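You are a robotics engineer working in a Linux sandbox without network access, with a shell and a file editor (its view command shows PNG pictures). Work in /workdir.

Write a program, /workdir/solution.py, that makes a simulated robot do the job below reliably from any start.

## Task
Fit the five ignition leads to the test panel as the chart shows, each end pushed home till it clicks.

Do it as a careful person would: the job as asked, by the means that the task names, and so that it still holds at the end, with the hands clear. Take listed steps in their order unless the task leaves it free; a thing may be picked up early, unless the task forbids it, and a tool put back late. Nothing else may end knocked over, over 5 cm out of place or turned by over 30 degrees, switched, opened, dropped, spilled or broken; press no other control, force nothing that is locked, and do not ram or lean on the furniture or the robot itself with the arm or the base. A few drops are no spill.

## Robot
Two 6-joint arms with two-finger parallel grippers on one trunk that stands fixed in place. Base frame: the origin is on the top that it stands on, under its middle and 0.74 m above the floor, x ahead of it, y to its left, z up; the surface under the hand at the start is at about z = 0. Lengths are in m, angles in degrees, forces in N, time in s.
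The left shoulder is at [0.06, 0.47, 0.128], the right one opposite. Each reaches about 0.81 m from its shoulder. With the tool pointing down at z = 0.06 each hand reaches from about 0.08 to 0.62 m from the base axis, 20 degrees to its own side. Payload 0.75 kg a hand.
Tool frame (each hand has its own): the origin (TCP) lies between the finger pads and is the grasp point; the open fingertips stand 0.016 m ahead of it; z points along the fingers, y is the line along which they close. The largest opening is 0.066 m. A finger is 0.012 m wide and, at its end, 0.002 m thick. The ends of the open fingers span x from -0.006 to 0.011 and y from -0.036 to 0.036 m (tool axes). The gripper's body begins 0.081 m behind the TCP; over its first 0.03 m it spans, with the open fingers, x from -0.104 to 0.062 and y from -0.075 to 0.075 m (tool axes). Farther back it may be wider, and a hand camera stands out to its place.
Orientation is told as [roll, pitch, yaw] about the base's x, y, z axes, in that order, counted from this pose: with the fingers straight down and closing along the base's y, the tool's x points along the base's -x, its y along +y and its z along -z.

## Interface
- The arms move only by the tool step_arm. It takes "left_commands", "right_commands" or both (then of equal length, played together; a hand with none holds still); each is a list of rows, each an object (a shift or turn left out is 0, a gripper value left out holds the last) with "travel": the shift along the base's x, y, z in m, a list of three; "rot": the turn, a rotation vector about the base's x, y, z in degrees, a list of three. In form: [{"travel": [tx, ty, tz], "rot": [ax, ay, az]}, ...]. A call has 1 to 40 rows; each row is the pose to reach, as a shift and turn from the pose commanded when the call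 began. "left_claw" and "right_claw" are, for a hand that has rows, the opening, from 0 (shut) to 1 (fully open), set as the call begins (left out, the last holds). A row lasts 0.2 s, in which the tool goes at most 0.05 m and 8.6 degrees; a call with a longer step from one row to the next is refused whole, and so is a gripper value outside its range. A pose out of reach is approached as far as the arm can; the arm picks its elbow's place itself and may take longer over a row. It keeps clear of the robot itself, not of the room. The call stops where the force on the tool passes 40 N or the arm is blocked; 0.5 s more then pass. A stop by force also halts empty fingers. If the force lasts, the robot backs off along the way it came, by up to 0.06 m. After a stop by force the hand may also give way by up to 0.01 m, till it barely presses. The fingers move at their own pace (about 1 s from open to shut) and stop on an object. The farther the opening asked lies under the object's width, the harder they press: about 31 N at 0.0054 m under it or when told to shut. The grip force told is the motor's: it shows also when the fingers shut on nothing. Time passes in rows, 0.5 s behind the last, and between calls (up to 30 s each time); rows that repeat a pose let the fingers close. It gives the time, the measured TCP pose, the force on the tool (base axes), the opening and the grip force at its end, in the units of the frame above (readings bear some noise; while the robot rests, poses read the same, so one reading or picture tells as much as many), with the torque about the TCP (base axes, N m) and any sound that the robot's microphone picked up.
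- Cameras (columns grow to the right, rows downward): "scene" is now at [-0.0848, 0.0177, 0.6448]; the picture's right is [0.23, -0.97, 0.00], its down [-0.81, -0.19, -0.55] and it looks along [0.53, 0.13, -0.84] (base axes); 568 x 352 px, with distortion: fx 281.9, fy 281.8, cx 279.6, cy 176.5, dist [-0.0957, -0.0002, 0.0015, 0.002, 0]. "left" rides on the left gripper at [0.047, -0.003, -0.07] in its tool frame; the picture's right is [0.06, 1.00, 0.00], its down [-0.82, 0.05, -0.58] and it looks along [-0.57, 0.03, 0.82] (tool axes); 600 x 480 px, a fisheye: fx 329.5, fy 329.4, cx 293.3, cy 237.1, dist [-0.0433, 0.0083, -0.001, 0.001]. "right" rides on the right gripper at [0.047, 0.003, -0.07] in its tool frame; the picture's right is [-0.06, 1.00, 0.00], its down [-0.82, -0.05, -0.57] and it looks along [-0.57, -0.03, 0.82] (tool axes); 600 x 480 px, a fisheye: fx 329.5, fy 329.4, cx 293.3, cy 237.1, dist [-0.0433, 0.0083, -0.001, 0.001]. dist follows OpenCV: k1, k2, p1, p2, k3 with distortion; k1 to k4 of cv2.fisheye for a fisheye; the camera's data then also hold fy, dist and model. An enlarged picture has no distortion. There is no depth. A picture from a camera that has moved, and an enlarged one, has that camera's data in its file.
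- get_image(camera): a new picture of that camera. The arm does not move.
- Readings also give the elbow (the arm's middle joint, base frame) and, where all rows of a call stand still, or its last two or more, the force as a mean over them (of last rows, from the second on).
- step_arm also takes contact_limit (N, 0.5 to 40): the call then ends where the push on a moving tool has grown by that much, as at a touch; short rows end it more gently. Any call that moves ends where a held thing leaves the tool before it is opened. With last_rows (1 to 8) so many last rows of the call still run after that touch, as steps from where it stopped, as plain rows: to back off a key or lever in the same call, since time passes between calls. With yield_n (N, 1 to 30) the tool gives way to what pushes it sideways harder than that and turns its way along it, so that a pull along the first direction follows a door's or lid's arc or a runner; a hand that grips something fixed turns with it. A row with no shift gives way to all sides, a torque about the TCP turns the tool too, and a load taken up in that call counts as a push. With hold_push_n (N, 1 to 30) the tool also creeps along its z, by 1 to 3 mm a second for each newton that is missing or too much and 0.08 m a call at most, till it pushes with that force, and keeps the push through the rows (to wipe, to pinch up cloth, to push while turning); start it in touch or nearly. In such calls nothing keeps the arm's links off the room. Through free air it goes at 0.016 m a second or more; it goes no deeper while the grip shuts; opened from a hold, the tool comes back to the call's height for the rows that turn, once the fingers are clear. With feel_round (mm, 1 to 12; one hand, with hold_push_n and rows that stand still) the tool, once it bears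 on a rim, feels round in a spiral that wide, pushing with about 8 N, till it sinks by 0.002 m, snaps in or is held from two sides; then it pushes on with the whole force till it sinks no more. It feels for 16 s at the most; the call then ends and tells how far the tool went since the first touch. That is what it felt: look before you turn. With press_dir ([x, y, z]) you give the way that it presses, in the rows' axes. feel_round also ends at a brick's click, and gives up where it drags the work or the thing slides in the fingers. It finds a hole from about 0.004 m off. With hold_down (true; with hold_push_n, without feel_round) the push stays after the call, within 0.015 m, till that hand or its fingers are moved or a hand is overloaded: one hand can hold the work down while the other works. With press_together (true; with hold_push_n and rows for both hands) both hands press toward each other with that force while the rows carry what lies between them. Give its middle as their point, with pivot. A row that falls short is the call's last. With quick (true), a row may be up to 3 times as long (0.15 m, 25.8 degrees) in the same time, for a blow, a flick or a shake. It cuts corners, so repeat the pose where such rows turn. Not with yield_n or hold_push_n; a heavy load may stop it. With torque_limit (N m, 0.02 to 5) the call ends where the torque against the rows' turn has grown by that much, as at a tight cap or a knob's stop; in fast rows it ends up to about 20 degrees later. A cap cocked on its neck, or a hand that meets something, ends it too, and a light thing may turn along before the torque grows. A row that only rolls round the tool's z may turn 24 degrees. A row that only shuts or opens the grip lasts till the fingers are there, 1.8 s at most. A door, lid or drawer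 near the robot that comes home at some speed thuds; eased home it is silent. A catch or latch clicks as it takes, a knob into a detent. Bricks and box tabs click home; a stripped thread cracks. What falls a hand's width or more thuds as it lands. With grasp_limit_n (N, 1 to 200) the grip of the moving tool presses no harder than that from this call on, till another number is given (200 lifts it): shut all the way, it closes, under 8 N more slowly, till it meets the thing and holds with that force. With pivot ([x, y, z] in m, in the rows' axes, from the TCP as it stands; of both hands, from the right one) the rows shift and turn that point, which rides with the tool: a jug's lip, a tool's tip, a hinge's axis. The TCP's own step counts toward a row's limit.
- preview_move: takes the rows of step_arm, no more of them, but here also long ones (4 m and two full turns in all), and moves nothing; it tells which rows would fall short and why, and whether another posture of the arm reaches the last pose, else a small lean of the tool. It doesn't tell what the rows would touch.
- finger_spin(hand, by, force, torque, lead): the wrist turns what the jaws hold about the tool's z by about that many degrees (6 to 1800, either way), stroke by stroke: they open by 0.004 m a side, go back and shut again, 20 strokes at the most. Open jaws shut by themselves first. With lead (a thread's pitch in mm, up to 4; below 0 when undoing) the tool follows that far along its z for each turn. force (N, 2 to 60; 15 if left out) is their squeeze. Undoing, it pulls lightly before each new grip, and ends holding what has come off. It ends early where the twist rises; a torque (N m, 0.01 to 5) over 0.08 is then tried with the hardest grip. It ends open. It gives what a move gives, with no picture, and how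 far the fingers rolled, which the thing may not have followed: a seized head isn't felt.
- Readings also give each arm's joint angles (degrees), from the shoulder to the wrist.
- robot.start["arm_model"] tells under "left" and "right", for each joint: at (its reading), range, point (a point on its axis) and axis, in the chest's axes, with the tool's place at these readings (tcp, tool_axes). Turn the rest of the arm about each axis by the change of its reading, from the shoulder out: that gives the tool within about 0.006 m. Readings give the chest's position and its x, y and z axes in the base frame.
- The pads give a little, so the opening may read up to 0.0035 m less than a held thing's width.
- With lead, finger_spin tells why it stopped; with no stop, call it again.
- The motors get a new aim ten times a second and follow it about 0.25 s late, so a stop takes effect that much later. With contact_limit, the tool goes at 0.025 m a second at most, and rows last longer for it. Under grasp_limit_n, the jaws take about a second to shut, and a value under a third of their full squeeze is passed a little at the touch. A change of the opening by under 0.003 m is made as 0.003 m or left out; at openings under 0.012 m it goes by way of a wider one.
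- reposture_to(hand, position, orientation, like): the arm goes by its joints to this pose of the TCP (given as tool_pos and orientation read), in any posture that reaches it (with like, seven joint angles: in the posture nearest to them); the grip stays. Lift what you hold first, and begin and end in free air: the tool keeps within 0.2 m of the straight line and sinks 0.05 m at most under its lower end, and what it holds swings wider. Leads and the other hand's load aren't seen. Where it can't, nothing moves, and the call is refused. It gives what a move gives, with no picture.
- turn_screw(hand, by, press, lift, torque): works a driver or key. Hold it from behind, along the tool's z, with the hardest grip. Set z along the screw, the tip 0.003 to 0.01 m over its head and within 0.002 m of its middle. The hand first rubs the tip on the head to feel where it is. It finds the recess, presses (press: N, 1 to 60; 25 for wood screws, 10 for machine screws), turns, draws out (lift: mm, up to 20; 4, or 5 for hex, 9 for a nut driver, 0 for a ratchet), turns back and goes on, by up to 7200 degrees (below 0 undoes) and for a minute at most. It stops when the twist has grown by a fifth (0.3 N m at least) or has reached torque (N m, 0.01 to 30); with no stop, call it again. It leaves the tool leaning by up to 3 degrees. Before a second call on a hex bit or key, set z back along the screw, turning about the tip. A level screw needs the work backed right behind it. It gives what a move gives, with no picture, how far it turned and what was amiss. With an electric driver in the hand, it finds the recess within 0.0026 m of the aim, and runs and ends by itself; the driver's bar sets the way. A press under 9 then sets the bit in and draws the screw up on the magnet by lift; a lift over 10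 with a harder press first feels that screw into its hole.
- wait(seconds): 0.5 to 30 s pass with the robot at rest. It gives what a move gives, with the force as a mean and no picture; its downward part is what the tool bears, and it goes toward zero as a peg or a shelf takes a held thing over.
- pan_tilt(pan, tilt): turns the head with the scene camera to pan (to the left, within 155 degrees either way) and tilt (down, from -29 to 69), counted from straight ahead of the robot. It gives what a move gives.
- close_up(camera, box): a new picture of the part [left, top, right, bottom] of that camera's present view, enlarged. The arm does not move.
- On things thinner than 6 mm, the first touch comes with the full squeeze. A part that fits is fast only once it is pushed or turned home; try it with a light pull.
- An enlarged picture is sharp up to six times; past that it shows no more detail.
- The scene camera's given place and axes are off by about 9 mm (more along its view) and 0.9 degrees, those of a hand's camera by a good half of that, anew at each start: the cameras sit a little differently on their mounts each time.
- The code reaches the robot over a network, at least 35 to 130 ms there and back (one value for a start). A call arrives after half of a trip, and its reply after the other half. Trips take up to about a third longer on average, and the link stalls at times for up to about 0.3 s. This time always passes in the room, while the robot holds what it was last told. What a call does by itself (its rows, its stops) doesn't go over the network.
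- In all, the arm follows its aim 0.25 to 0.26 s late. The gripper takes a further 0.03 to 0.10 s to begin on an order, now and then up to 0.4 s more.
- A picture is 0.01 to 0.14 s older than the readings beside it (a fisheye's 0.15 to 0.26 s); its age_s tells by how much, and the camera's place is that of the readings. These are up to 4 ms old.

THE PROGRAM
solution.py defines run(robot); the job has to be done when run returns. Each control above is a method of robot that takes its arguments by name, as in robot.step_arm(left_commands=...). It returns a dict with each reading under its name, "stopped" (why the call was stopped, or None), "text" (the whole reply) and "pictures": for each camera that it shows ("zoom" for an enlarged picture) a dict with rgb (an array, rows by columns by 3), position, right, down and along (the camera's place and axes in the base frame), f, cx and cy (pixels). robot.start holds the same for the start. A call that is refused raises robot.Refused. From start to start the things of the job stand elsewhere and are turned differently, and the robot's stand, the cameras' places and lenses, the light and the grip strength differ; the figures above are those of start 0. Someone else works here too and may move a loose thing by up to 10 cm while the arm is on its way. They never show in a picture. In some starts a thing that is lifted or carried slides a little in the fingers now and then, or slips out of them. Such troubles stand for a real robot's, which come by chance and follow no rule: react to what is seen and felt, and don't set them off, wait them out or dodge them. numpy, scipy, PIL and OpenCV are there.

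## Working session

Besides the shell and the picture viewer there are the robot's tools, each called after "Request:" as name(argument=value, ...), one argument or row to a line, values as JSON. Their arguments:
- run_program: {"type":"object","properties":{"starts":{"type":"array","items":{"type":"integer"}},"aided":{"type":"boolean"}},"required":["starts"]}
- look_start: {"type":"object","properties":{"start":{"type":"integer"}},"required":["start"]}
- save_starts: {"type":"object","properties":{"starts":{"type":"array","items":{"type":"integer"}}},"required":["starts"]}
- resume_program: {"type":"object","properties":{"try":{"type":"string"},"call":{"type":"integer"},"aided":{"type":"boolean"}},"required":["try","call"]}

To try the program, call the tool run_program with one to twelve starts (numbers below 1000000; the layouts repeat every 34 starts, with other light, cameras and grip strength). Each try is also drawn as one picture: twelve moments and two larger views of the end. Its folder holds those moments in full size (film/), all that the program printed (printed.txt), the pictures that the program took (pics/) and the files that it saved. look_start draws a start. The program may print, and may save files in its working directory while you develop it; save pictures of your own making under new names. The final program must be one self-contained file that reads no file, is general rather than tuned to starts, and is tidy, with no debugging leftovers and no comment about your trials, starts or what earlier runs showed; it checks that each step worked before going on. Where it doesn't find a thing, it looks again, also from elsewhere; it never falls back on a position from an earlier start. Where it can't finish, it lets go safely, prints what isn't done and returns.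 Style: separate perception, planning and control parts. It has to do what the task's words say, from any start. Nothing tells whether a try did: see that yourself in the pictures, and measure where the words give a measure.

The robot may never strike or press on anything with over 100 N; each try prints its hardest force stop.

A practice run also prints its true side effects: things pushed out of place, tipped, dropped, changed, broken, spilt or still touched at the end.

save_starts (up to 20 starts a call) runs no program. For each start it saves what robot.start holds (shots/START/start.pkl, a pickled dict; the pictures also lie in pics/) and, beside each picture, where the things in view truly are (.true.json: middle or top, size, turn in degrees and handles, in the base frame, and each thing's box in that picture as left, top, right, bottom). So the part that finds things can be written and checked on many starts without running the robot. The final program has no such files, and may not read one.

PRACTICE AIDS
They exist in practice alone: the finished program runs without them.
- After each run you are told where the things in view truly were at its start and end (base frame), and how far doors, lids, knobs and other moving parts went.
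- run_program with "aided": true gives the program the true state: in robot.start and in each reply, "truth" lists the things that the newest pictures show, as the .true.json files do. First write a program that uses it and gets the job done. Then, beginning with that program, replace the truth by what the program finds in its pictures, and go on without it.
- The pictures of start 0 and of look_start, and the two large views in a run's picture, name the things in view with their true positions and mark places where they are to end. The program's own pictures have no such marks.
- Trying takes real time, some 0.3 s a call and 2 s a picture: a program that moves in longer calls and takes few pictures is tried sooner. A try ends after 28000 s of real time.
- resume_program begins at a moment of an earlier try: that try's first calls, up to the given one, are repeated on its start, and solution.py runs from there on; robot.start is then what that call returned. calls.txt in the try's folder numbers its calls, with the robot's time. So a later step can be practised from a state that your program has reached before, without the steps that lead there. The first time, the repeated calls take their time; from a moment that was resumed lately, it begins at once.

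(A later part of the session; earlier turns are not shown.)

```bash
cd /workdir && cat src/i_task.py
```

```text
# ======================================================================================
# The job
# ======================================================================================


def note(*words):  # DEV
    print(*words)  # DEV


@dataclass
class End:
    """A plug that is to be fitted; partner is the socket that holds the lead's other end already, if any."""
    hand: str
    kind: str
    socket: str
    partner: str


@dataclass
class Candidate:
    """A lying plug that may serve as an end, and what speaks against fitting it and against laying it elsewhere."""
    end: End
    plug: Plug
    costs: np.ndarray
    rest: Rest


@dataclass
class Choice:
    """Which arm takes a plug and how, whether it only lays the plug elsewhere, and what speaks against that."""
    candidate: Candidate
    arm: Arm
    grip: Grip
    shifting: bool
    cost: float


class Job:
    CRUISE = 0.15
    STANDS_OUT = 4.5 * MM
    HOPELESS = 8.5     # the cost of a second end beyond which its lead is better begun anew
    TRIES, LOOKS, PRESSES = 18, 4, 4
    TOWS = 0.38, 0.5, 0.33, 0.45     # how far out a lead is laid each time that it is begun anew
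    AIMS = (0, 0), (0, 0), (0, 1.5), (0, -1.5), (1.5, 0), (-1.5, 0)

    def __init__(self, robot):
        self.arms = {hand: Arm(robot, hand) for hand in SIDES}
        self.lookout = Lookout(robot, self.arms)
        self.room = None
        self.missed = []     # the plugs that were tried since the last one was fitted, and how
        self.latest = None   # the end with which an orange lead was last completed
        self.restarts = dict.fromkeys(SOCKETS, 0)
        self.short = {}      # by how much the plugs that have not clicked stand out of their sockets

    # ---- deciding

    def leads_to_fit(self):
        """The open ends of each lead that is not yet fitted, with the half-fitted leads first."""
        plugged = set() if self.room is None else self.room.plugged
        leads = [[End(hand, kind, socket, other if other in plugged else None)
                  for (kind, socket), (_, other) in (ends, ends[::-1]) if socket not in plugged]
                 for hand, ends in CHART]
        return sorted(filter(None, leads), key=len)

    def half_fitted(self):
        return [lead[0].partner for lead in self.leads_to_fit() if lead[0].partner]

    def survey(self, end, look=0):
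        return self.lookout.survey(self.arms[end.hand], self.half_fitted(), look)

    def clearest(self, end, survey):
        """This survey or one from elsewhere, as long as it is in doubt which plugs belong together."""
        surveys = []
        for survey in itertools.chain([survey], (self.survey(end, look) for look in range(1, self.LOOKS))):
            if survey.sure(end.partner) if end.partner else survey.complete and not survey.single:
                return survey
            surveys.append(survey)
        if end.partner:
            return max(surveys, key=lambda survey: survey.margins[end.partner])
        return max(surveys, key=lambda survey: 3 * len(survey.leads) + len(survey.single))

    def candidates(self, ends, survey):
        """The plugs that may serve as one of these ends.

        A twisted lead is kept for an outermost socket, beside which its other end can hang within reach.
        """
        first = ends[0]
        if first.partner:
            return self.second_end(first, survey) if first.partner in survey.hanging else []
        cable = CABLE_OF[first.kind]
        leads = [lead for lead in survey.leads if CABLE_OF[lead.ends[0].kind] == cable]
        under = self.lookout.undermost(leads)
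        found = [self.first_end(ends, plug, None, 2.0) for plug in survey.single if CABLE_OF[plug.kind] == cable]
        for lead in leads:
            others = [np.vstack(other.parts) for other in leads if other is not lead]
            swept = sum(self.room.swept(lead, first.socket, points) for points in others)
            twist = lead.twisted * (-9 if first.socket in OUTERMOST else 4)
            tangle = (10 if lead in under else twist) + 5 * np.sqrt(swept)
            found += [self.first_end(ends, plug, mate, tangle) for plug, mate in (lead.ends, lead.ends[::-1])]
        return found

    def first_end(self, ends, plug, mate, tangle):
        """Leads are taken from the proper hand's side: first those before the panel, and such as drag no other along.

        A lead is begun at the end that leaves the other trailing outward, clear of the fitted leads.
        If it lies badly for that, it is towed outward by the trailing end.
        """
        room, side = self.room, SIDES[ends[0].hand]
        end = next(end for end in ends if end.kind == plug.kind)
        both = [plug] if mate is None else [plug, mate]
        outward = [room.outward(each.middle, side) for each in both]
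        cost = tangle + 8 * abs(min(outward)) + 20 * (max(outward) < -0.05) + 6 * (not any(map(room.in_front, both)))
        covered = any(room.under_leads(each.middle, 25 * MM) for each in both)
        inner = mate is None or side * (mate.middle - plug.middle) @ (np.cross(Z_AXIS, plug.axis) + 0.7 * Y_AXIS) > 0
        if not inner if plug.kind == "grey" else end is not ends[0]:
            reach = max(outward) + 0.25 if covered or mate is None else min(max(outward) + 0.13, 0.42)
            return Candidate(end, plug, cost + np.array([14, 4 if outward[0] < 0.44 else 10]), Rest(reach))
        socket = room.outward(room.seated(end.socket).tip, side)
        cramped = covered or mate is not None and outward[1] < socket + 30 * MM
        costs = [8, 9] if cramped else [0, 6] if inner else [4.8, 9]
        return Candidate(end, plug, cost + np.array(costs), Rest(tether=mate and mate.rear))

    def second_end(self, end, survey):
        """The free end of a half-fitted lead. That would loop round a lead that rides on it, so such is lifted off."""
        lead, side = survey.hanging[end.partner], SIDES[end.hand]
        covered = self.room.under_leads(lead.ends[0].middle, 10 * MM, but=end.partner)
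        cost = self.HOPELESS * (survey.doubtful(end.partner) or covered)
        found = [Candidate(end, lead.ends[0], cost + np.array([0, 5]), self.tethered(end))]
        for rider in [] if cost else self.lookout.riders(lead, survey.leads):
            inner = min(rider.ends, key=lambda plug: self.room.outward(plug.middle, side))
            rest = Rest(self.room.outward(lead.ends[0].middle, side) + 0.12)
            found.append(Candidate(end, inner, np.array([np.inf, -3]), rest))
        return found

    def tethered(self, end):
        return Rest(tether=self.room.seated(end.partner).rear)

    def handicap(self, candidate, arm, shifting):
        """What speaks against a way of dealing with a plug, apart from the grip; more if it has been tried before."""
        repeats = sum(2 + 2 * (way == (arm, shifting)) for plug, way in self.missed if same_place(candidate.plug, plug))
        return candidate.costs[shifting] + shifting * len(self.missed) + 3 * (arm.hand != candidate.end.hand) + repeats

    def choose(self, candidates, arms, sight, caution):
        """The best grip on one of these plugs, for fitting it or else for laying it elsewhere; or None.

        Caution is the cost of a grip that, as far as the sight shows, would catch another lead as well.
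        """
        choices = []
        options = sorted(itertools.product(candidates, arms, (0, 1)), key=lambda option: self.handicap(*option))
        for candidate, arm, shifting in options:
            handicap = self.handicap(candidate, arm, shifting)
            if handicap >= min((choice.cost for choice in choices), default=np.inf):
                break
            if shifting:
                ways = shifting_holds(self.room, candidate.plug)
            else:
                ways = [fitting_holds(self.room, arm.model, arm.side, candidate.plug.kind, candidate.end.socket)]
            for holds in ways:
                grip = plan_grip(self.room, arm.model, candidate.plug, holds)
                if grip is not None:
                    grip = place_fingers(grip, sight)
                    cost = handicap + grip.cost + caution * grip.crowding
                    choices.append(Choice(candidate, arm, grip, shifting, cost))
        return min(choices, key=lambda choice: choice.cost, default=None)

    # ---- handling

    def approach(self, choice):
        """Hover over the plug, and choose anew by what is seen from there, until the hand is where the grip begins."""
        arm = choice.arm
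        self.lookout.clear_view(but=arm)
        arm.travel(self.room, choice.grip.hover, self.CRUISE, opening=38 * MM)
        for slack in (24 * MM, 6 * MM, 6 * MM):
            plug, finder = self.lookout.lying_plug(arm, choice.grip.plug, slack)
            choice = self.choose([replace(choice.candidate, plug=plug)], [arm], finder, caution=12)
            if choice is None:
                raise Setback("the plug cannot be gripped where it lies")
            miss = arm.pose.to(choice.grip.hover)
            if norm(miss[:2]) < 10 * MM and abs(miss[2]) < 15 * MM and norm(miss[3:]) < 0.15:
                break
            arm.go(choice.grip.hover)
        note("  grip", choice.grip.pitch, choice.grip.roll, choice.grip.depth, np.array(choice.grip.gaps) * 1000, round(choice.grip.crowding, 2), round(choice.cost, 2), "SHIFT" * choice.shifting)  # DEV
        return choice

    def pick(self, arm, grip):
        """Take the plug and lift it. Anything else that the fingers catch is let go on the spot."""
        arm.go(grip.above, opening=grip.opening)
        if norm(arm.pose.to(grip.above)[:2]) > 2 * MM:
            arm.go(grip.above)
        arm.go(grip.pose.moved(-1.5 * MM * Z_AXIS), pace=8 * MM)
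        note("  down", grip.pose.to(arm.pose)[:3] * 1000, arm.force)  # DEV
        if grip.roll and arm.force[2] > 15:     # one fingertip bearing on the bench would drag the hand aside
            arm.go(arm.pose.moved(2 * MM * Z_AXIS))
            note("  eased", grip.pose.to(arm.pose)[:3] * 1000, arm.force)  # DEV
        arm.grip(0.0)
        note("  shut", arm.opening)  # DEV
        if grip.holds(arm.opening):
            arm.held = grip.held
        else:
            arm.grip(grip.opening + 4 * MM)
        arm.go(grip.above, pace=8 * MM)
        arm.go(grip.hover, pace=10 * MM)
        if arm.held is None or not grip.holds(arm.opening):
            arm.held = None
            raise Setback("the fingers have not caught the plug alone")

    def planned_fit(self, arm, socket, *rolls):
        fit = plan_fit(self.room, arm.model, arm.side, arm.held, socket, *rolls)
        if fit is None:
            raise Setback("the plug cannot be fitted as it is held")
        return fit

    def fit(self, arm, socket):
        """Carry the held plug to its socket, push it home and let go of it."""
        seated = self.room.seated(socket)
        nose = seated.shape.nose
        fit = self.planned_fit(arm, socket)
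        arm.travel(self.room, fit.drawn(nose + 40 * MM, 25 * MM), self.CRUISE, pace=30 * MM)
        for aside, above in self.AIMS:
            arm.go(fit.drawn(nose + 22 * MM))
            self.lookout.measure_hold(arm, at_socket=True)
            fit = self.planned_fit(arm, socket, (fit.roll - 5, fit.roll, fit.roll + 5))
            fit = replace(fit, pose=fit.drawn(0, above * MM).moved(aside * MM * fit.pose.R[:, 1]))
            note("  fit", socket, fit.roll, round(fit.cost, 2), aside, above)  # DEV
            insertion = Insertion(arm, fit, seated, arm.held)
            if insertion.enter():
                insertion.push_home()
            if insertion.deep or not insertion.withdraw():
                self.note_fitted(insertion, socket)
                return self.leave(insertion)
        raise Setback(f"the plug does not go home in socket {socket}")

    def note_fitted(self, insertion, socket):
        self.room.plugged.add(socket)
        self.short[socket] = max(insertion.nose - insertion.depth, 2 * MM)
        if insertion.clicked:
            del self.short[socket]

    def note_empty(self, socket):
        self.room.plugged.remove(socket)
        self.short.pop(socket, None)
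        if self.latest and socket in (self.latest.socket, self.latest.partner):
            self.latest = None

    def leave(self, insertion):
        """Let go of a plug that is in its socket."""
        arm = insertion.arm
        arm.relax()
        arm.held = None
        arm.grip(release_opening(insertion.held.kind))
        arm.go(arm.pose.moved(45 * MM * insertion.fit.up - 10 * MM * insertion.inward), pace=10 * MM)
        note("   off", arm.force)  # DEV

    def retakes(self, socket, arms):
        """For each of these arms that can take the plug in this socket, the work on it."""
        seated = self.room.seated(socket)
        insertions = []
        for arm in arms:
            holds = fitting_holds(self.room, arm.model, arm.side, seated.kind, socket)
            if holds:
                held = usual_hold(seated.kind, min(holds, key=lambda hold: hold[3])[0])
                insertions.append(Insertion(arm, plan_fit(self.room, arm.model, arm.side, held, socket), seated, held))
        if not insertions:
            raise Setback(f"no hand can take the plug in socket {socket}")
        return insertions

    def retake(self, insertion, gap):
        """Grip a plug that stands out of its socket by this much."""
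        arm, fit = insertion.arm, insertion.fit
        arm.travel(self.room, fit.drawn(gap + 10 * MM, 45 * MM), self.CRUISE, release_opening(insertion.held.kind) + MM)
        for up in (20 * MM, 0, 0):
            arm.go(fit.drawn(gap, up), pace=6 * MM)
        note("   at", *insertion.where())  # DEV
        arm.grip(0.0)

    def press(self, socket, number):
        """Take a plug anew that stands short of home, first with the arm that pushes harder there, and push on."""
        mouth = self.room.panel.apply(SOCKETS[socket])
        insertions = self.retakes(socket, sorted(self.arms.values(), key=lambda arm: arm.weakness(mouth)))
        insertion = insertions[number % len(insertions)]
        note(insertion.arm.hand, "PRESS", socket, insertion.fit.roll, self.short[socket])  # DEV
        try:
            self.retake(insertion, self.short[socket])
            insertion.push_home()
            self.note_fitted(insertion, socket)
        finally:
            self.leave(insertion)

    def unplug(self, arm, socket, rest):
        """Pull a plug out of its socket and lay it down."""
        self.restarts[socket] += 1
        insertion, = self.retakes(socket, [arm])
        note(arm.hand, "UNPLUG", socket, insertion.fit.roll)  # DEV
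        try:
            self.retake(insertion, self.short.get(socket, 0.0))
            if not insertion.withdraw():
                raise Setback(f"the plug does not come out of socket {socket}")
        except Setback:
            self.leave(insertion)
            raise
        self.note_empty(socket)
        arm.held, self.missed, self.lookout.untouched = insertion.held, [], []
        self.lay_aside(arm, rest)

    def put_down(self, arm, rest):
        """Let go of the held plug just over a free spot."""
        pose = plan_rest(self.room, arm.model, self.lookout.bench, arm.held, arm.side, rest)
        if pose is not None:
            arm.travel(self.room, pose.moved(40 * MM * Z_AXIS), min(arm.pose.p[2] + 0.06, self.CRUISE), pace=30 * MM)
            arm.go(pose.moved(14 * MM * Z_AXIS), pace=8 * MM)

    def let_go(self, arm):
        arm.held = None
        arm.grip(30 * MM)
        if arm.pose.p[2] < HOVER:
            arm.go(arm.pose.moved(25 * MM * Z_AXIS), pace=12 * MM)

    def lay_aside(self, arm, rest):
        """Leave the hand empty, whatever it holds."""
        try:
            arm.relax()
            if arm.held is not None and arm.opening > 1.5 * MM:
                self.put_down(arm, rest)
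        except Setback as setback:
            print(f"Letting go where the hand is: {setback}")
        self.let_go(arm)

    def handle(self, choice):
        """Take the chosen plug and fit it. If that is not the plan, or fails, lay it down again."""
        arm, candidate = choice.arm, choice.candidate
        note(arm.hand, candidate.plug.kind, candidate.end.socket, self.room.panel.local(candidate.plug.tip) * 1000, round(yaw_of(candidate.plug.axis)), "SHIFT" * choice.shifting, round(choice.cost, 1))  # DEV
        try:
            choice = self.approach(choice)
            self.pick(arm, choice.grip)
            if not choice.shifting:
                self.lookout.measure_hold(arm)
                self.fit(arm, candidate.end.socket)
        finally:
            if candidate.end.socket in self.room.plugged:
                self.missed = []
            else:
                self.missed.append((candidate.plug, (arm, choice.shifting)))
                self.lay_aside(arm, candidate.rest)

    # ---- the whole

    def prepare(self):
        for arm in self.arms.values():
            arm.follow(line(arm.model, arm.angles, arm.model.posture(arm.parking)), opening=36 * MM)
        self.room = self.lookout.find_panel()
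        for arm in self.arms.values():
            self.lookout.calibrate(arm)

    def attempt(self, ends):
        """One try at a lead: look, take a plug, and fit it or lay it where it can be taken better.

        An end that turns out to belong to another lead is pulled out again. So is a half-fitted lead
        whose free end cannot be told or taken; it is towed into the open.
        """
        first, latest = ends[0], self.latest
        survey = self.survey(first)
        if latest and self.lookout.two_leads([latest.socket, latest.partner], self.half_fitted()):
            print(f"Sockets {latest.partner} and {latest.socket} seem to hold two different leads.")
            return self.unplug(self.arms[latest.hand], latest.socket, self.tethered(latest))
        survey = self.clearest(first, survey)
        choice = self.choose(self.candidates(ends, survey), self.arms.values(), self.lookout.bench, caution=1.5)
        hopeless = choice is None or choice.cost > self.HOPELESS
        if hopeless and first.partner and self.restarts[first.partner] < len(self.TOWS):
            return self.unplug(self.arms[first.hand], first.partner, Rest(self.TOWS[self.restarts[first.partner]]))
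        if choice is None:
            raise Setback("no plug for it is seen that can be gripped")
        self.handle(choice)
        if first.partner and first.kind != "grey" and not self.missed and self.restarts[first.socket] < 3:
            self.latest = first

    def review(self, ends):
        """Bring what is known of the fitted plugs, and of these ends, into line with what is seen."""
        gaps = self.lookout.plug_gaps(sorted(self.room.plugged | {end.socket for end in ends}))
        for socket, gap in gaps.items():
            if socket not in self.room.plugged or gap > self.STANDS_OUT:
                self.room.plugged.add(socket)
                self.short[socket] = gap
        for socket in sorted(self.room.plugged - set(gaps)):
            print(f"The plug is no longer in socket {socket}.")
            self.note_empty(socket)

    def work(self):
        tries, presses = dict.fromkeys(SOCKETS, 0), dict.fromkeys(SOCKETS, 0)
        while True:
            short = [socket for socket in self.short if presses[socket] < self.PRESSES]
            leads = [ends for ends in self.leads_to_fit() if tries[ends[0].socket] < self.TRIES]
            if not short and not leads:
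                return
            socket = short[0] if short else leads[0][0].socket
            try:
                if short:
                    presses[socket] += 1
                    self.press(socket, presses[socket] - 1)
                else:
                    tries[socket] += 1
                    self.attempt(leads[0])
            except Setback as setback:
                print(f"Setback at socket {socket}: {setback}")
                note("SETBACK", setback)  # DEV
            self.review([] if short else leads[0])

    def finish(self):
        """Leave the hands open and clear, and tell what is not done."""
        for arm in self.arms.values():
            try:
                if arm.held is not None:
                    self.let_go(arm)
                if self.room is not None:
                    arm.park(self.room)
            except Setback as setback:
                print(f"The {arm.hand} arm stays where it is: {setback}")
        left = [end.socket for lead in self.leads_to_fit() for end in lead] + list(self.short)
        print(f"Not done: no plug is home in {', '.join(left)}." if left else "All five leads are fitted.")


def run(robot):
    job = Job(robot)
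    try:
        job.prepare()
        job.work()
    except (Setback, robot.Refused) as setback:
        print(f"Giving up: {setback}")
    job.finish()
```

```bash
cd /workdir && cat src/d_leads.py
```

```text
# ======================================================================================
# Perception: plugs and cables
# ======================================================================================

# The materials of the cable and of the nose for each kind of plug.
CABLE_OF = {"boot": "warm", "orange": "warm", "grey": "grey"}
NOSE_OF = {"boot": "nose", "orange": "brass", "grey": "brass"}
UNTRACED = 28.0     # the cost of a cable that cannot be followed from end to end


def bench_colour(pixels):
    """The commonest colour among the lighter of these pixels."""
    pixels = pixels.reshape(-1, 3)[::7]
    light = pixels.sum(1)
    return np.median(pixels[light > 0.55 * np.percentile(light, 80)], 0)


def materials(rgb, bench):
    """Soft masks of what the leads are made of, by colour relative to the bench."""
    r, g, b = np.moveaxis(np.log((rgb + 4) / (bench + 4)).astype(np.float32), -1, 0)
    red, yellow, light = r - g, g - b, (r + g + b) / 3
    warm, paint = ramp(red + yellow, 0.3, 0.7), ramp(-red, 0.17, 0.25)
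    red = red + 0.2 * warm * ramp(rgb[..., 0], 230, 250)     # bright light clips the red of orange things
    return {"warm": warm,
            "orange": warm * ramp(red, 0.22, 0.4),
            "any": ramp(red + yellow, 0.6, 0.9) + ramp(-red - yellow, 0.17, 0.25),
            "brass": ramp(yellow, 0.18, 0.36) * ramp(yellow - 2 * red, -0.08, 0.08),
            "boot": ramp(-light, 0.55, 0.9) * (1 - warm) * (1 - paint),
            "nose": ramp(-light, 0.35, 0.65) * (1 - warm) * (1 - paint),
            "grey": ramp(-red - yellow, 0.11, 0.23) * (1 - paint) * ramp(light, -0.9, -0.65)}


def fill_hulls(mask, view, solids):
    """Paint the picture of each solid, given by its corners, into the mask."""
    for corners in solids:
        pixels = np.clip(view.project(np.reshape(corners, (-1, 3))), -8000, 8000)
        cv2.fillConvexPoly(mask, cv2.convexHull(np.round(pixels * 16).astype(np.int32)), 1, shift=4)
    return mask


def blank(view):
    return np.zeros(view.size[::-1], np.uint8)


def plug_hull(plug, extra=0.0):
    ball = BALL * (plug.shape.radius + extra)
    return np.r_[plug.at(plug.shape.nose) + ball, plug.rear + ball]


def finger_mask(view, tool, opening):
    corners = np.stack([finger_corners(opening, z) for z in (16 * MM, -32 * MM)], 1)
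    return fill_hulls(blank(view), view, tool.apply(corners))


class Silhouette:
    """Points on the outline of a plug in one picture, with their outward normals there."""

    def __init__(self, view, plug, hidden):
        depths, radii = plug.shape.profile.T
        eye = view.pose.p - plug.tip
        eye_depth = -eye @ plug.axis
        toward = eye + eye_depth * plug.axis
        distance = norm(toward)
        toward = toward / distance

        def surface(depth, radius, angle):
            depth, radius, angle = (a[:, None] for a in np.broadcast_arrays(depth, radius, angle))
            return plug.at(depth) + radius * (np.cos(angle) * toward + np.sin(angle) * np.cross(plug.axis, toward))

        circle = np.linspace(-np.pi, np.pi, 40, endpoint=False)
        rings = [surface(depth, radius, circle) for depth, radius in zip(depths, radii)]
        self.mask = fill_hulls(blank(view), view, zip(rings, rings[1:]))
        points, tangents, places = [], [], []
        for k in range(len(depths) - 2):
            points.append(rings[k])
            tangents.append(unit(np.cross(plug.axis, rings[k] - plug.at(depths[k]))))
            places.append(np.full(len(circle), depths[k]))
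            length = depths[k + 1] - depths[k]
            slope = (radii[k + 1] - radii[k]) / max(length, 1e-9)
            graze = (radii[k] - slope * (depths[k] - eye_depth)) / distance
            if length > 1.5 * MM and abs(graze) < 1:
                along = np.arange(0.5 * MM, length, MM)
                for angle in (np.arccos(graze), -np.arccos(graze)):
                    line = surface(depths[k] + along, radii[k] + slope * along, angle)
                    points.append(line)
                    tangents.append(np.tile(unit(line[-1] - line[0]), (len(line), 1)))
                    places.append(depths[k] + along)
        points, places = np.concatenate(points), np.concatenate(places)
        pixels, normals = normals_of(view, points, np.concatenate(tangents))
        ahead, behind = sample(self.mask.astype(np.float32), [pixels + 1.8 * normals, pixels - 1.8 * normals])
        normals[ahead > behind] *= -1
        keep = (np.minimum(ahead, behind) < 0.15) & (np.maximum(ahead, behind) > 0.85) & view.shows(pixels, 4)
        keep &= ~sample(hidden, [pixels, pixels + 4 * normals]).any(0)
        self.points, self.normals, self.on_nose = points[keep], normals[keep], places[keep] < plug.shape.nose
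        self.pivot = plug.middle

    def moved(self, shift, spin):
        return (self.points - self.pivot) @ turn(spin).T + self.pivot + shift


class PlugFinder:
    """Fits the outline of a plug to one picture, of which the hidden part tells nothing."""

    BLUR = 1.5 * MM

    def __init__(self, view, hidden):
        self.view, self.hidden = view, hidden
        self.image = blur(view.rgb, 0.6)
        self.masks = materials(self.image, bench_colour(self.image[hidden == 0]))

    def search(self, plug, shifts, spins, bias=0.0, nose_weight=1.0):
        """For each spin the shift at which the outline best encloses the plug's colour: (score, plug), best first."""
        gap = 1.2 * MM * self.view.pixels_per_metre(plug.middle)
        layers = blur(np.dstack([self.masks[plug.kind], self.masks[NOSE_OF[plug.kind]], 1 - self.hidden]), gap / 2)
        colours = blur(self.image, gap / 2)
        found = []
        for spin in spins:
            turned = plug.moved(0.0, spin)
            outline = Silhouette(self.view, turned, blank(self.view))
            if len(outline.points) < 30:
                continue
            pixels = self.view.project(outline.points[None] + shifts[:, None])
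            sides = pixels - gap * outline.normals, pixels + gap * outline.normals
            inner, outer = (sample(layers, side) for side in sides)
            step = np.abs(sample(colours, sides[0]) - sample(colours, sides[1])).max(2)
            contrast = np.where(outline.on_nose, (inner - outer)[..., 1], (inner - outer)[..., 0])
            lengthwise = unit(np.diff(self.view.project([turned.tip, turned.rear]), axis=0)[0])
            weights = (1 + 2 * np.abs(outline.normals @ lengthwise)) * inner[..., 2] * outer[..., 2]
            weights[:, outline.on_nose] *= nose_weight
            scores = np.sum(weights * (0.7 * contrast + 0.3 * ramp(step, 5, 35)), 1) / (weights.sum(1) + 40)
            scores -= bias * np.linalg.norm(shifts, axis=1)
            found.append((scores.max(), turned.moved(shifts[scores.argmax()], np.zeros(3))))
        return sorted(found, key=lambda pair: -pair[0]) or [(0.0, plug)]

    def refine(self, plug, doubts):
        """The share of the outline that fits the edges, and the fitted plug; doubts(plug) adds what else is known."""
        scale = self.view.pixels_per_metre(plug.middle) * MM
        share = 0.0
        for reach in (1.2, 0.8, 0.5, 0.3):
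            reach = max(round(2 * reach * scale) / 2, 2)
            outline = Silhouette(self.view, plug, self.hidden)
            if len(outline.points) < 30:
                return 0.0, plug
            edges, strength = nearest_edges(self.image, self.view.project(outline.points), outline.normals, reach)

            def misses(x):
                return np.sum((self.view.project(outline.moved(x[:3], x[3:])) - edges) * outline.normals, 1)

            x = solve(lambda x: np.r_[robust(misses(x), reach / 4) * np.minimum(strength / 15, 1),
                                      doubts(plug.moved(x[:3], x[3:])), x[3:] @ plug.axis * 100], np.zeros(6))
            share = np.sum((np.abs(misses(x)) < 0.8) & (strength > 5)) / max(len(edges), 60)
            plug = plug.moved(x[:3], x[3:])
        return share, plug

    def best(self, plugs, doubts, unlikely=lambda plug: 0.0):
        """Of these rough places the one that fits best once it is refined, or None if none fits well."""
        rated = []
        for share, plug in (self.refine(plug, doubts) for plug in plugs):
            score = self.search(plug, np.zeros((1, 3)), np.zeros((1, 3)))[0][0]
            rated.append((score + share - unlikely(plug), score, share, plug))
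        _, score, share, plug = max(rated, key=lambda entry: entry[0])
        note('    rating', round(score, 2), round(share, 2))  # DEV
        return plug if score > 0.15 and share > 0.6 else None

    def lying(self, guess, slack):
        """The plug near the guess, on the bench or on top of something, or None."""
        across, sight = unit(np.cross(Z_AXIS, guess.axis)), unit(guess.middle - self.view.pose.p)
        wide = grid((guess.axis, slack, 2 * MM), (across, slack, 2 * MM))

        def start(spin, raised=0.0, tilt=0.0):
            rough = guess.moved(-raised * sight, spin * Z_AXIS + tilt * across)
            rough = self.search(rough, wide, grid((Z_AXIS, 0.3, 0.1)), bias=0.1 / slack)[0][1]
            sideways = np.cross(Z_AXIS, rough.axis)
            fine = grid((rough.axis, 2 * MM, MM), (sideways, MM, MM), (sight, 12 * MM, 3 * MM))
            return self.search(rough, fine, grid((Z_AXIS, 0.05, 0.05), (sideways, 0.15, 0.15)))[0][1]

        likely = [(0, 0), (np.pi, 0), (0, 18 * MM), (0, 36 * MM)]
        tilted = [(0, 8 * MM, tilt) for tilt in (0.25, -0.25, 0.5, -0.5)]
        turned = [(spin, 0) for spin in np.radians([36, -36, 72, -72, 108, -108, 144, -144])]
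        for starts, slope in ((likely, 0.08), (tilted, 0.3), (turned, 0.08)):
            plug = self.best([start(*values) for values in starts], lambda plug: [plug.axis[2] / slope])
            if plug is not None:
                return plug
        return None

    def held(self, guess):
        """The plug between the fingers, or None; the view and the plugs are in the tool frame."""
        shifts = grid((X_AXIS, 12 * MM, MM), (Z_AXIS, 9 * MM, 1.5 * MM))
        found = self.search(guess, shifts, grid((Y_AXIS, 0.42, 0.07)), bias=4)
        return self.best([guess] + [plug for _, plug in found[:3]],
                         lambda plug: [plug.middle[1] / (0.3 * MM), plug.axis[1] / 0.01],
                         lambda plug: norm(plug.axis - guess.axis) + 10 * norm(plug.middle - guess.middle))

    def standing_out(self, seated):
        """How much the picture looks like a plug in this socket, and by how much that stands short of home."""
        gaps = np.arange(-2 * MM, seated.shape.nose - 3 * MM, MM)
        spins = grid((Z_AXIS, 0.05, 0.05))
        score, plug = self.search(seated, -gaps[:, None] * seated.axis, spins, bias=6, nose_weight=0)[0]
        return score, (seated.middle - plug.middle) @ seated.axis

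    def clutter(self, points):
        """How much of a cable or plug is seen at these points."""
        taken = cv2.erode(self.masks["any"] * (1 - self.hidden), np.ones((7, 7), np.uint8))
        return sample(taken, self.view.project(points))


@dataclass(frozen=True, eq=False)
class Front:
    """The heads of the courses that a cable may take, and which heads of the front before they continue."""
    places: np.ndarray
    yaws: np.ndarray
    costs: np.ndarray
    before: "Front" = None
    parents: np.ndarray = None

    def course(self, index):
        return (self.before.course(self.parents[index]) if self.before else []) + [self.places[index]]


class BenchMap:
    """The bench from above at the height of the plugs, with a soft mask for each material."""

    LEVEL, CELL, STEP, BLUR = 7 * MM, MM, 5 * MM, 4.5 * MM
    LOW, HIGH = np.array([-0.06, -0.62]), np.array([0.68, 0.68])

    def __init__(self, pictures):
        """Each picture is a view with the mask of what hides the bench in it; the first to show a spot counts."""
        xs, ys = (np.arange(low, high, self.CELL) for low, high in zip(self.LOW, self.HIGH))
        row = ys[:, None] * Y_AXIS + self.LEVEL * Z_AXIS
        self.views = [view for view, _ in pictures]
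        self.seen = np.zeros((len(xs), len(ys)), bool)
        self.masks = {name: np.zeros(self.seen.shape, np.float32) for name in materials(np.ones(3), np.ones(3))}
        for view, hidden in pictures:
            pixels = np.array([view.project(row + x * X_AXIS).astype(np.float32) for x in xs])
            ahead = np.array([view.pose.local(row + x * X_AXIS)[:, 2] > 0.05 for x in xs])
            fresh = ahead & view.shows(pixels) & ~self.seen & (sample(hidden, pixels) == 0)
            if fresh.sum() < 1000:
                continue
            rgb = sample(blur(view.rgb, 0.6), pixels)[fresh]
            for name, mask in materials(rgb, bench_colour(rgb)).items():
                self.masks[name][fresh] = mask
            self.seen |= fresh
        self.masks["unseen"] = 1 - self.seen.astype(np.float32)
        taken = sum(self.masks[name] for name in ("orange", "boot", "grey")) > 0.6
        taken = cv2.morphologyEx(taken.astype(np.uint8), cv2.MORPH_OPEN, np.ones((3, 3), np.uint8))
        self.masks["room"] = cv2.distanceTransform(1 - taken, cv2.DIST_L2, 3) * self.CELL

    def cells(self, points):
        return ((np.asarray(points)[..., :2] - self.LOW) / self.CELL)[..., ::-1]

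    def at(self, name, points):
        """A mask's values under an array of points."""
        cells = self.cells(points)
        count = cells.size // 2
        rows = np.resize(cells, (count // 1024 + 1, 1024, 2))
        return sample(self.masks[name], rows).ravel()[:count].reshape(cells.shape[:-1])

    def clutter(self, points):
        """How much of a cable or plug lies at these points."""
        return ramp(-self.at("room", points), -MM, 0)

    def shadow(self, plug):
        """Where a plug that is up in a socket appears on the map."""
        views = [view for view in self.views if view.shows(view.project(plug.at(plug.shape.length + 15 * MM)))]
        view = (views or self.views[-1:])[0]
        tip, rear = view.on_level(view.project([plug.tip, plug.rear]), self.LEVEL)
        return Plug(plug.kind, rear + unit(tip - rear) * plug.shape.length, unit(tip - rear))

    def plug_scores(self, kind, middles, yaws):
        """How much a plug of this kind at each middle and yaw looks like what the map shows."""
        s = SHAPES[kind]
        along = np.c_[np.cos(yaws), np.sin(yaws)]
        across = along[:, ::-1] * [-1, 1]

        def share(name, first, last, *sides):
            back = np.linspace(first, last, 4) - (s.nose + s.shoulder) / 2
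            offsets = np.stack([side * across - d * along for d in back for side in sides], 1)
            return self.at(name, middles[:, None, None] + offsets[None]).mean(-1)

        nose_name, wide = NOSE_OF[kind], s.radius + 5 * MM
        body = share(kind, s.nose + 4 * MM, s.shoulder - 2 * MM, -5 * MM, 0, 5 * MM)
        nose = share(nose_name, 2 * MM, s.nose - 5 * MM, 0)
        tail = np.minimum(share(kind, s.shoulder, s.length - 2 * MM, 0),
                          share(CABLE_OF[kind], s.length + 3 * MM, s.length + 12 * MM, 0) + 0.3)
        flanks = share(kind, s.nose + 2 * MM, s.shoulder - 2 * MM, -wide, wide)
        waist = share(kind, s.shoulder + 7 * MM, s.length + 8 * MM, -8 * MM, 8 * MM)
        beyond = (share(nose_name, -9 * MM, -4 * MM, 0) + share(kind, 0, 6 * MM, -wide + 3 * MM, wide - 3 * MM)) / 2
        return body * (0.25 + 0.4 * nose + 0.35 * tail) - 0.25 * flanks - 0.2 * waist - 0.3 * beyond

    def plug_near(self, kind, middle, yaw):
        """The plug that fits the map best near this middle and yaw, after its score."""
        near = middle + grid((heading(yaw)[:2], 10 * MM, MM), (heading(yaw + 90)[:2], 2 * MM, MM))
        yaws = yaw + np.arange(-10, 11, 2)
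        scores = self.plug_scores(kind, near, np.radians(yaws))
        weights = np.exp((scores - scores.max()) / 0.02)
        middle = np.r_[weights.sum(1) @ near / weights.sum(), SHAPES[kind].radius]
        axis = heading(weights.sum(0) @ yaws / weights.sum())
        return scores.max(), Plug(kind, middle + axis * (SHAPES[kind].nose + SHAPES[kind].shoulder) / 2, axis)

    def plugs(self):
        """Whatever looks like a lying plug, the plainest first. Its rear is the end that a cable leaves smoothly."""
        found = []
        yaws = np.arange(0, 360, 10)
        for kind in SHAPES:
            thick = cv2.erode((self.masks[kind] > 0.4).astype(np.uint8), np.ones((7, 7), np.uint8))
            middles = np.argwhere(thick[::2, ::2]) * 2 * self.CELL + self.LOW
            if not len(middles):
                continue
            middles = middles[::len(middles) // 4000 + 1]
            scores = np.hstack([self.plug_scores(kind, middles, np.radians([yaw])) for yaw in yaws])
            while scores.max() > 0.45:
                i, j = np.unravel_index(scores.argmax(), scores.shape)
                ways = [self.plug_near(kind, middles[i], yaws[j] + turned) for turned in (0, 180)]
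                score, plug = max(ways, key=lambda way: way[0] - 0.4 * self.follow(way[1], 25 * MM)[-1].costs[0])
                if score > 0.55:
                    found.append((score, plug))
                offset, axis = middles - plug.middle[:2], plug.axis
                scores[(np.abs(offset @ axis[:2]) < 30 * MM) & (np.abs(offset @ [-axis[1], axis[0]]) < 10 * MM)] = 0
        return [plug for _, plug in sorted(found, key=lambda pair: -pair[0])]

    def follow(self, plug, length):
        """Likely courses of the cable that leaves a plug, as the front that they have reached after each step."""
        step, bends = self.STEP, np.radians([0, -7, 7, -15, 15, -27, 27])
        fronts = [Front(plug.rear[None, :2], np.radians([yaw_of(-plug.axis)]), np.zeros(1))]
        while len(fronts) * step < length:
            front = fronts[-1]
            parents = np.repeat(np.arange(len(front.yaws)), len(bends))
            bend = np.tile(bends, len(front.yaws))
            yaws = front.yaws[parents] + bend
            along = np.c_[np.cos(yaws), np.sin(yaws)]
            places = front.places[parents] + step * along
            side = 1.5 * MM * along[:, ::-1] * [-1, 1]
            probes = np.stack([places + side, places - side, places - along * step / 2])
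            cover = sum(self.at(name, probes) for name in ("boot", "grey", "orange", "unseen"))
            support = np.maximum(self.at(CABLE_OF[plug.kind], probes), 0.75 * np.minimum(cover, 1))
            costs = front.costs[parents] + (1 - support.mean(0)) + 1.5 * bend ** 2
            order = np.argsort(costs)
            keys = np.c_[np.round(places / (2.5 * MM)), np.round(yaws / 0.2)][order] @ [1e7, 1e3, 1]
            keep = order[np.sort(np.unique(keys, return_index=True)[1])[:700]]
            keep = keep[costs[keep] < costs[keep[0]] + 9]
            fronts.append(Front(places[keep], yaws[keep], costs[keep], front, parents[keep]))
        return fronts

    def link(self, first, second, spare):
        """The cheapest way to join two traces into one cable that looks longer by some steps: cost and course."""
        half = round(CABLE_LENGTH / 2 / self.STEP)
        front, best = first[half], (UNTRACED, np.zeros((0, 2)))
        for steps in range(half - 12, half + 8 + 2 * spare):
            other = second[steps]
            gaps = cdist(front.places, other.places)
            m, n = np.nonzero(gaps < 10 * MM)
            total = (front.costs[m] + other.costs[n] + (gaps[m, n] / (4 * MM)) ** 2
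                     + 6 * (1 + np.cos(other.yaws[n] - front.yaws[m])) + ((steps - half - spare) / (5 + spare)) ** 2)
            if len(total) and total.min() < best[0]:
                k = total.argmin()
                best = total[k], np.array(front.course(m[k]) + other.course(n[k])[-2::-1])
        return best

    def leads(self, plugs, raised):
        """Every pair of plugs that could be the ends of one lead. The raised ones are up in their sockets.

        The cables keep their bend, so the plugs of a lying lead tend to be close together.
        """
        ends = plugs + raised
        traces = [self.follow(end, CABLE_LENGTH / 2 + 0.11) for end in ends]
        leads = []
        for (a, first), (b, second) in itertools.combinations(zip(ends, traces), 2):
            matching = {a.kind, b.kind} in ({"boot", "orange"}, {"grey"})
            span = norm(a.rear - b.rear)
            if matching and span < CABLE_LENGTH + 0.06:
                cost, course = self.link(first, second, 6 * (b in raised))
                leads.append(Lead((a, b), cost + 4 * ramp(span, 0.06, 0.15) * (b in plugs), course))
        return leads


@dataclass(frozen=True, eq=False)
class Lead:
    """Two plugs, what speaks against a cable between them, and its course on the map as far as that is known."""
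    ends: tuple
    cost: float
    course: np.ndarray

    @property
    def parts(self):
        """The middle lines of its plugs' bodies and of its cable."""
        return [np.linspace(end.at(end.shape.nose), end.rear, 9)[:, :2] for end in self.ends] + [self.course]

    @property
    def twisted(self):
        """Whether the two halves of its cable lie across each other, which keeps its plugs together."""
        half = len(self.course) // 2
        return cdist(self.course[:half - 8], self.course[half + 8:]).min(initial=1) < 6 * MM


def crossings(first, second):
    """Where two lines of points cross: the index on each, and the sine of the angle between them."""

    def sides(points, others):
        return np.einsum("ik,ijk->ij", np.diff(points, axis=0)[:, ::-1] * [1, -1], others - points[:-1, None]) > 0

    def way(points, index):
        return unit(np.diff(stretch_of(points, index)[[0, -1]], axis=0)[0])

    if not len(first) or not len(second):
        return []
    pairs = np.argwhere(np.diff(sides(first, second)) & np.diff(sides(second, first)).T)
    return [(i, j, abs(np.linalg.det([way(first, i), way(second, j)]))) for i, j in pairs]


def stretch_of(points, index):
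    return points[max(index - 3, 0):index + 5]


def roughness(view, points, index):
    """The sharpest step in brightness on the smoothest way along a line; an edge across it shows what lies on top."""
    stretch = stretch_of(points, index)
    middle = np.polyval(np.polyfit(np.linspace(-1, 1, len(stretch)), stretch, 2),
                        np.linspace(-0.85, 0.85, 8 * len(stretch))[:, None])
    across = unit(np.gradient(middle, axis=0))[:, ::-1] * [1, -1]
    ways = np.insert(middle + np.linspace(-2.5, 2.5, 11)[:, None, None] * MM * across, 2, BenchMap.LEVEL, axis=2)
    profiles = sample(log_value(view), view.project(ways))
    return np.abs(profiles[:, 3:] - profiles[:, :-3]).max(1).min() + 0.01


def same_place(a, b):
    return a.kind == b.kind and norm(a.tip - b.tip) + norm(a.rear - b.rear) < 14 * MM


def best_pairing(leads):
    """The leads without a common end that explain the plugs best, and how well."""
    if not leads:
        return 0.0, []
    end = leads[0].ends[0]
    options = [best_pairing([lead for lead in leads if end not in lead.ends])]
    for lead in leads:
        if end in lead.ends:
            gain, rest = best_pairing([other for other in leads if not set(other.ends) & set(lead.ends)])
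            options.append((gain + UNTRACED + 3 - lead.cost, [lead] + rest))
    return max(options, key=lambda option: option[0])
```

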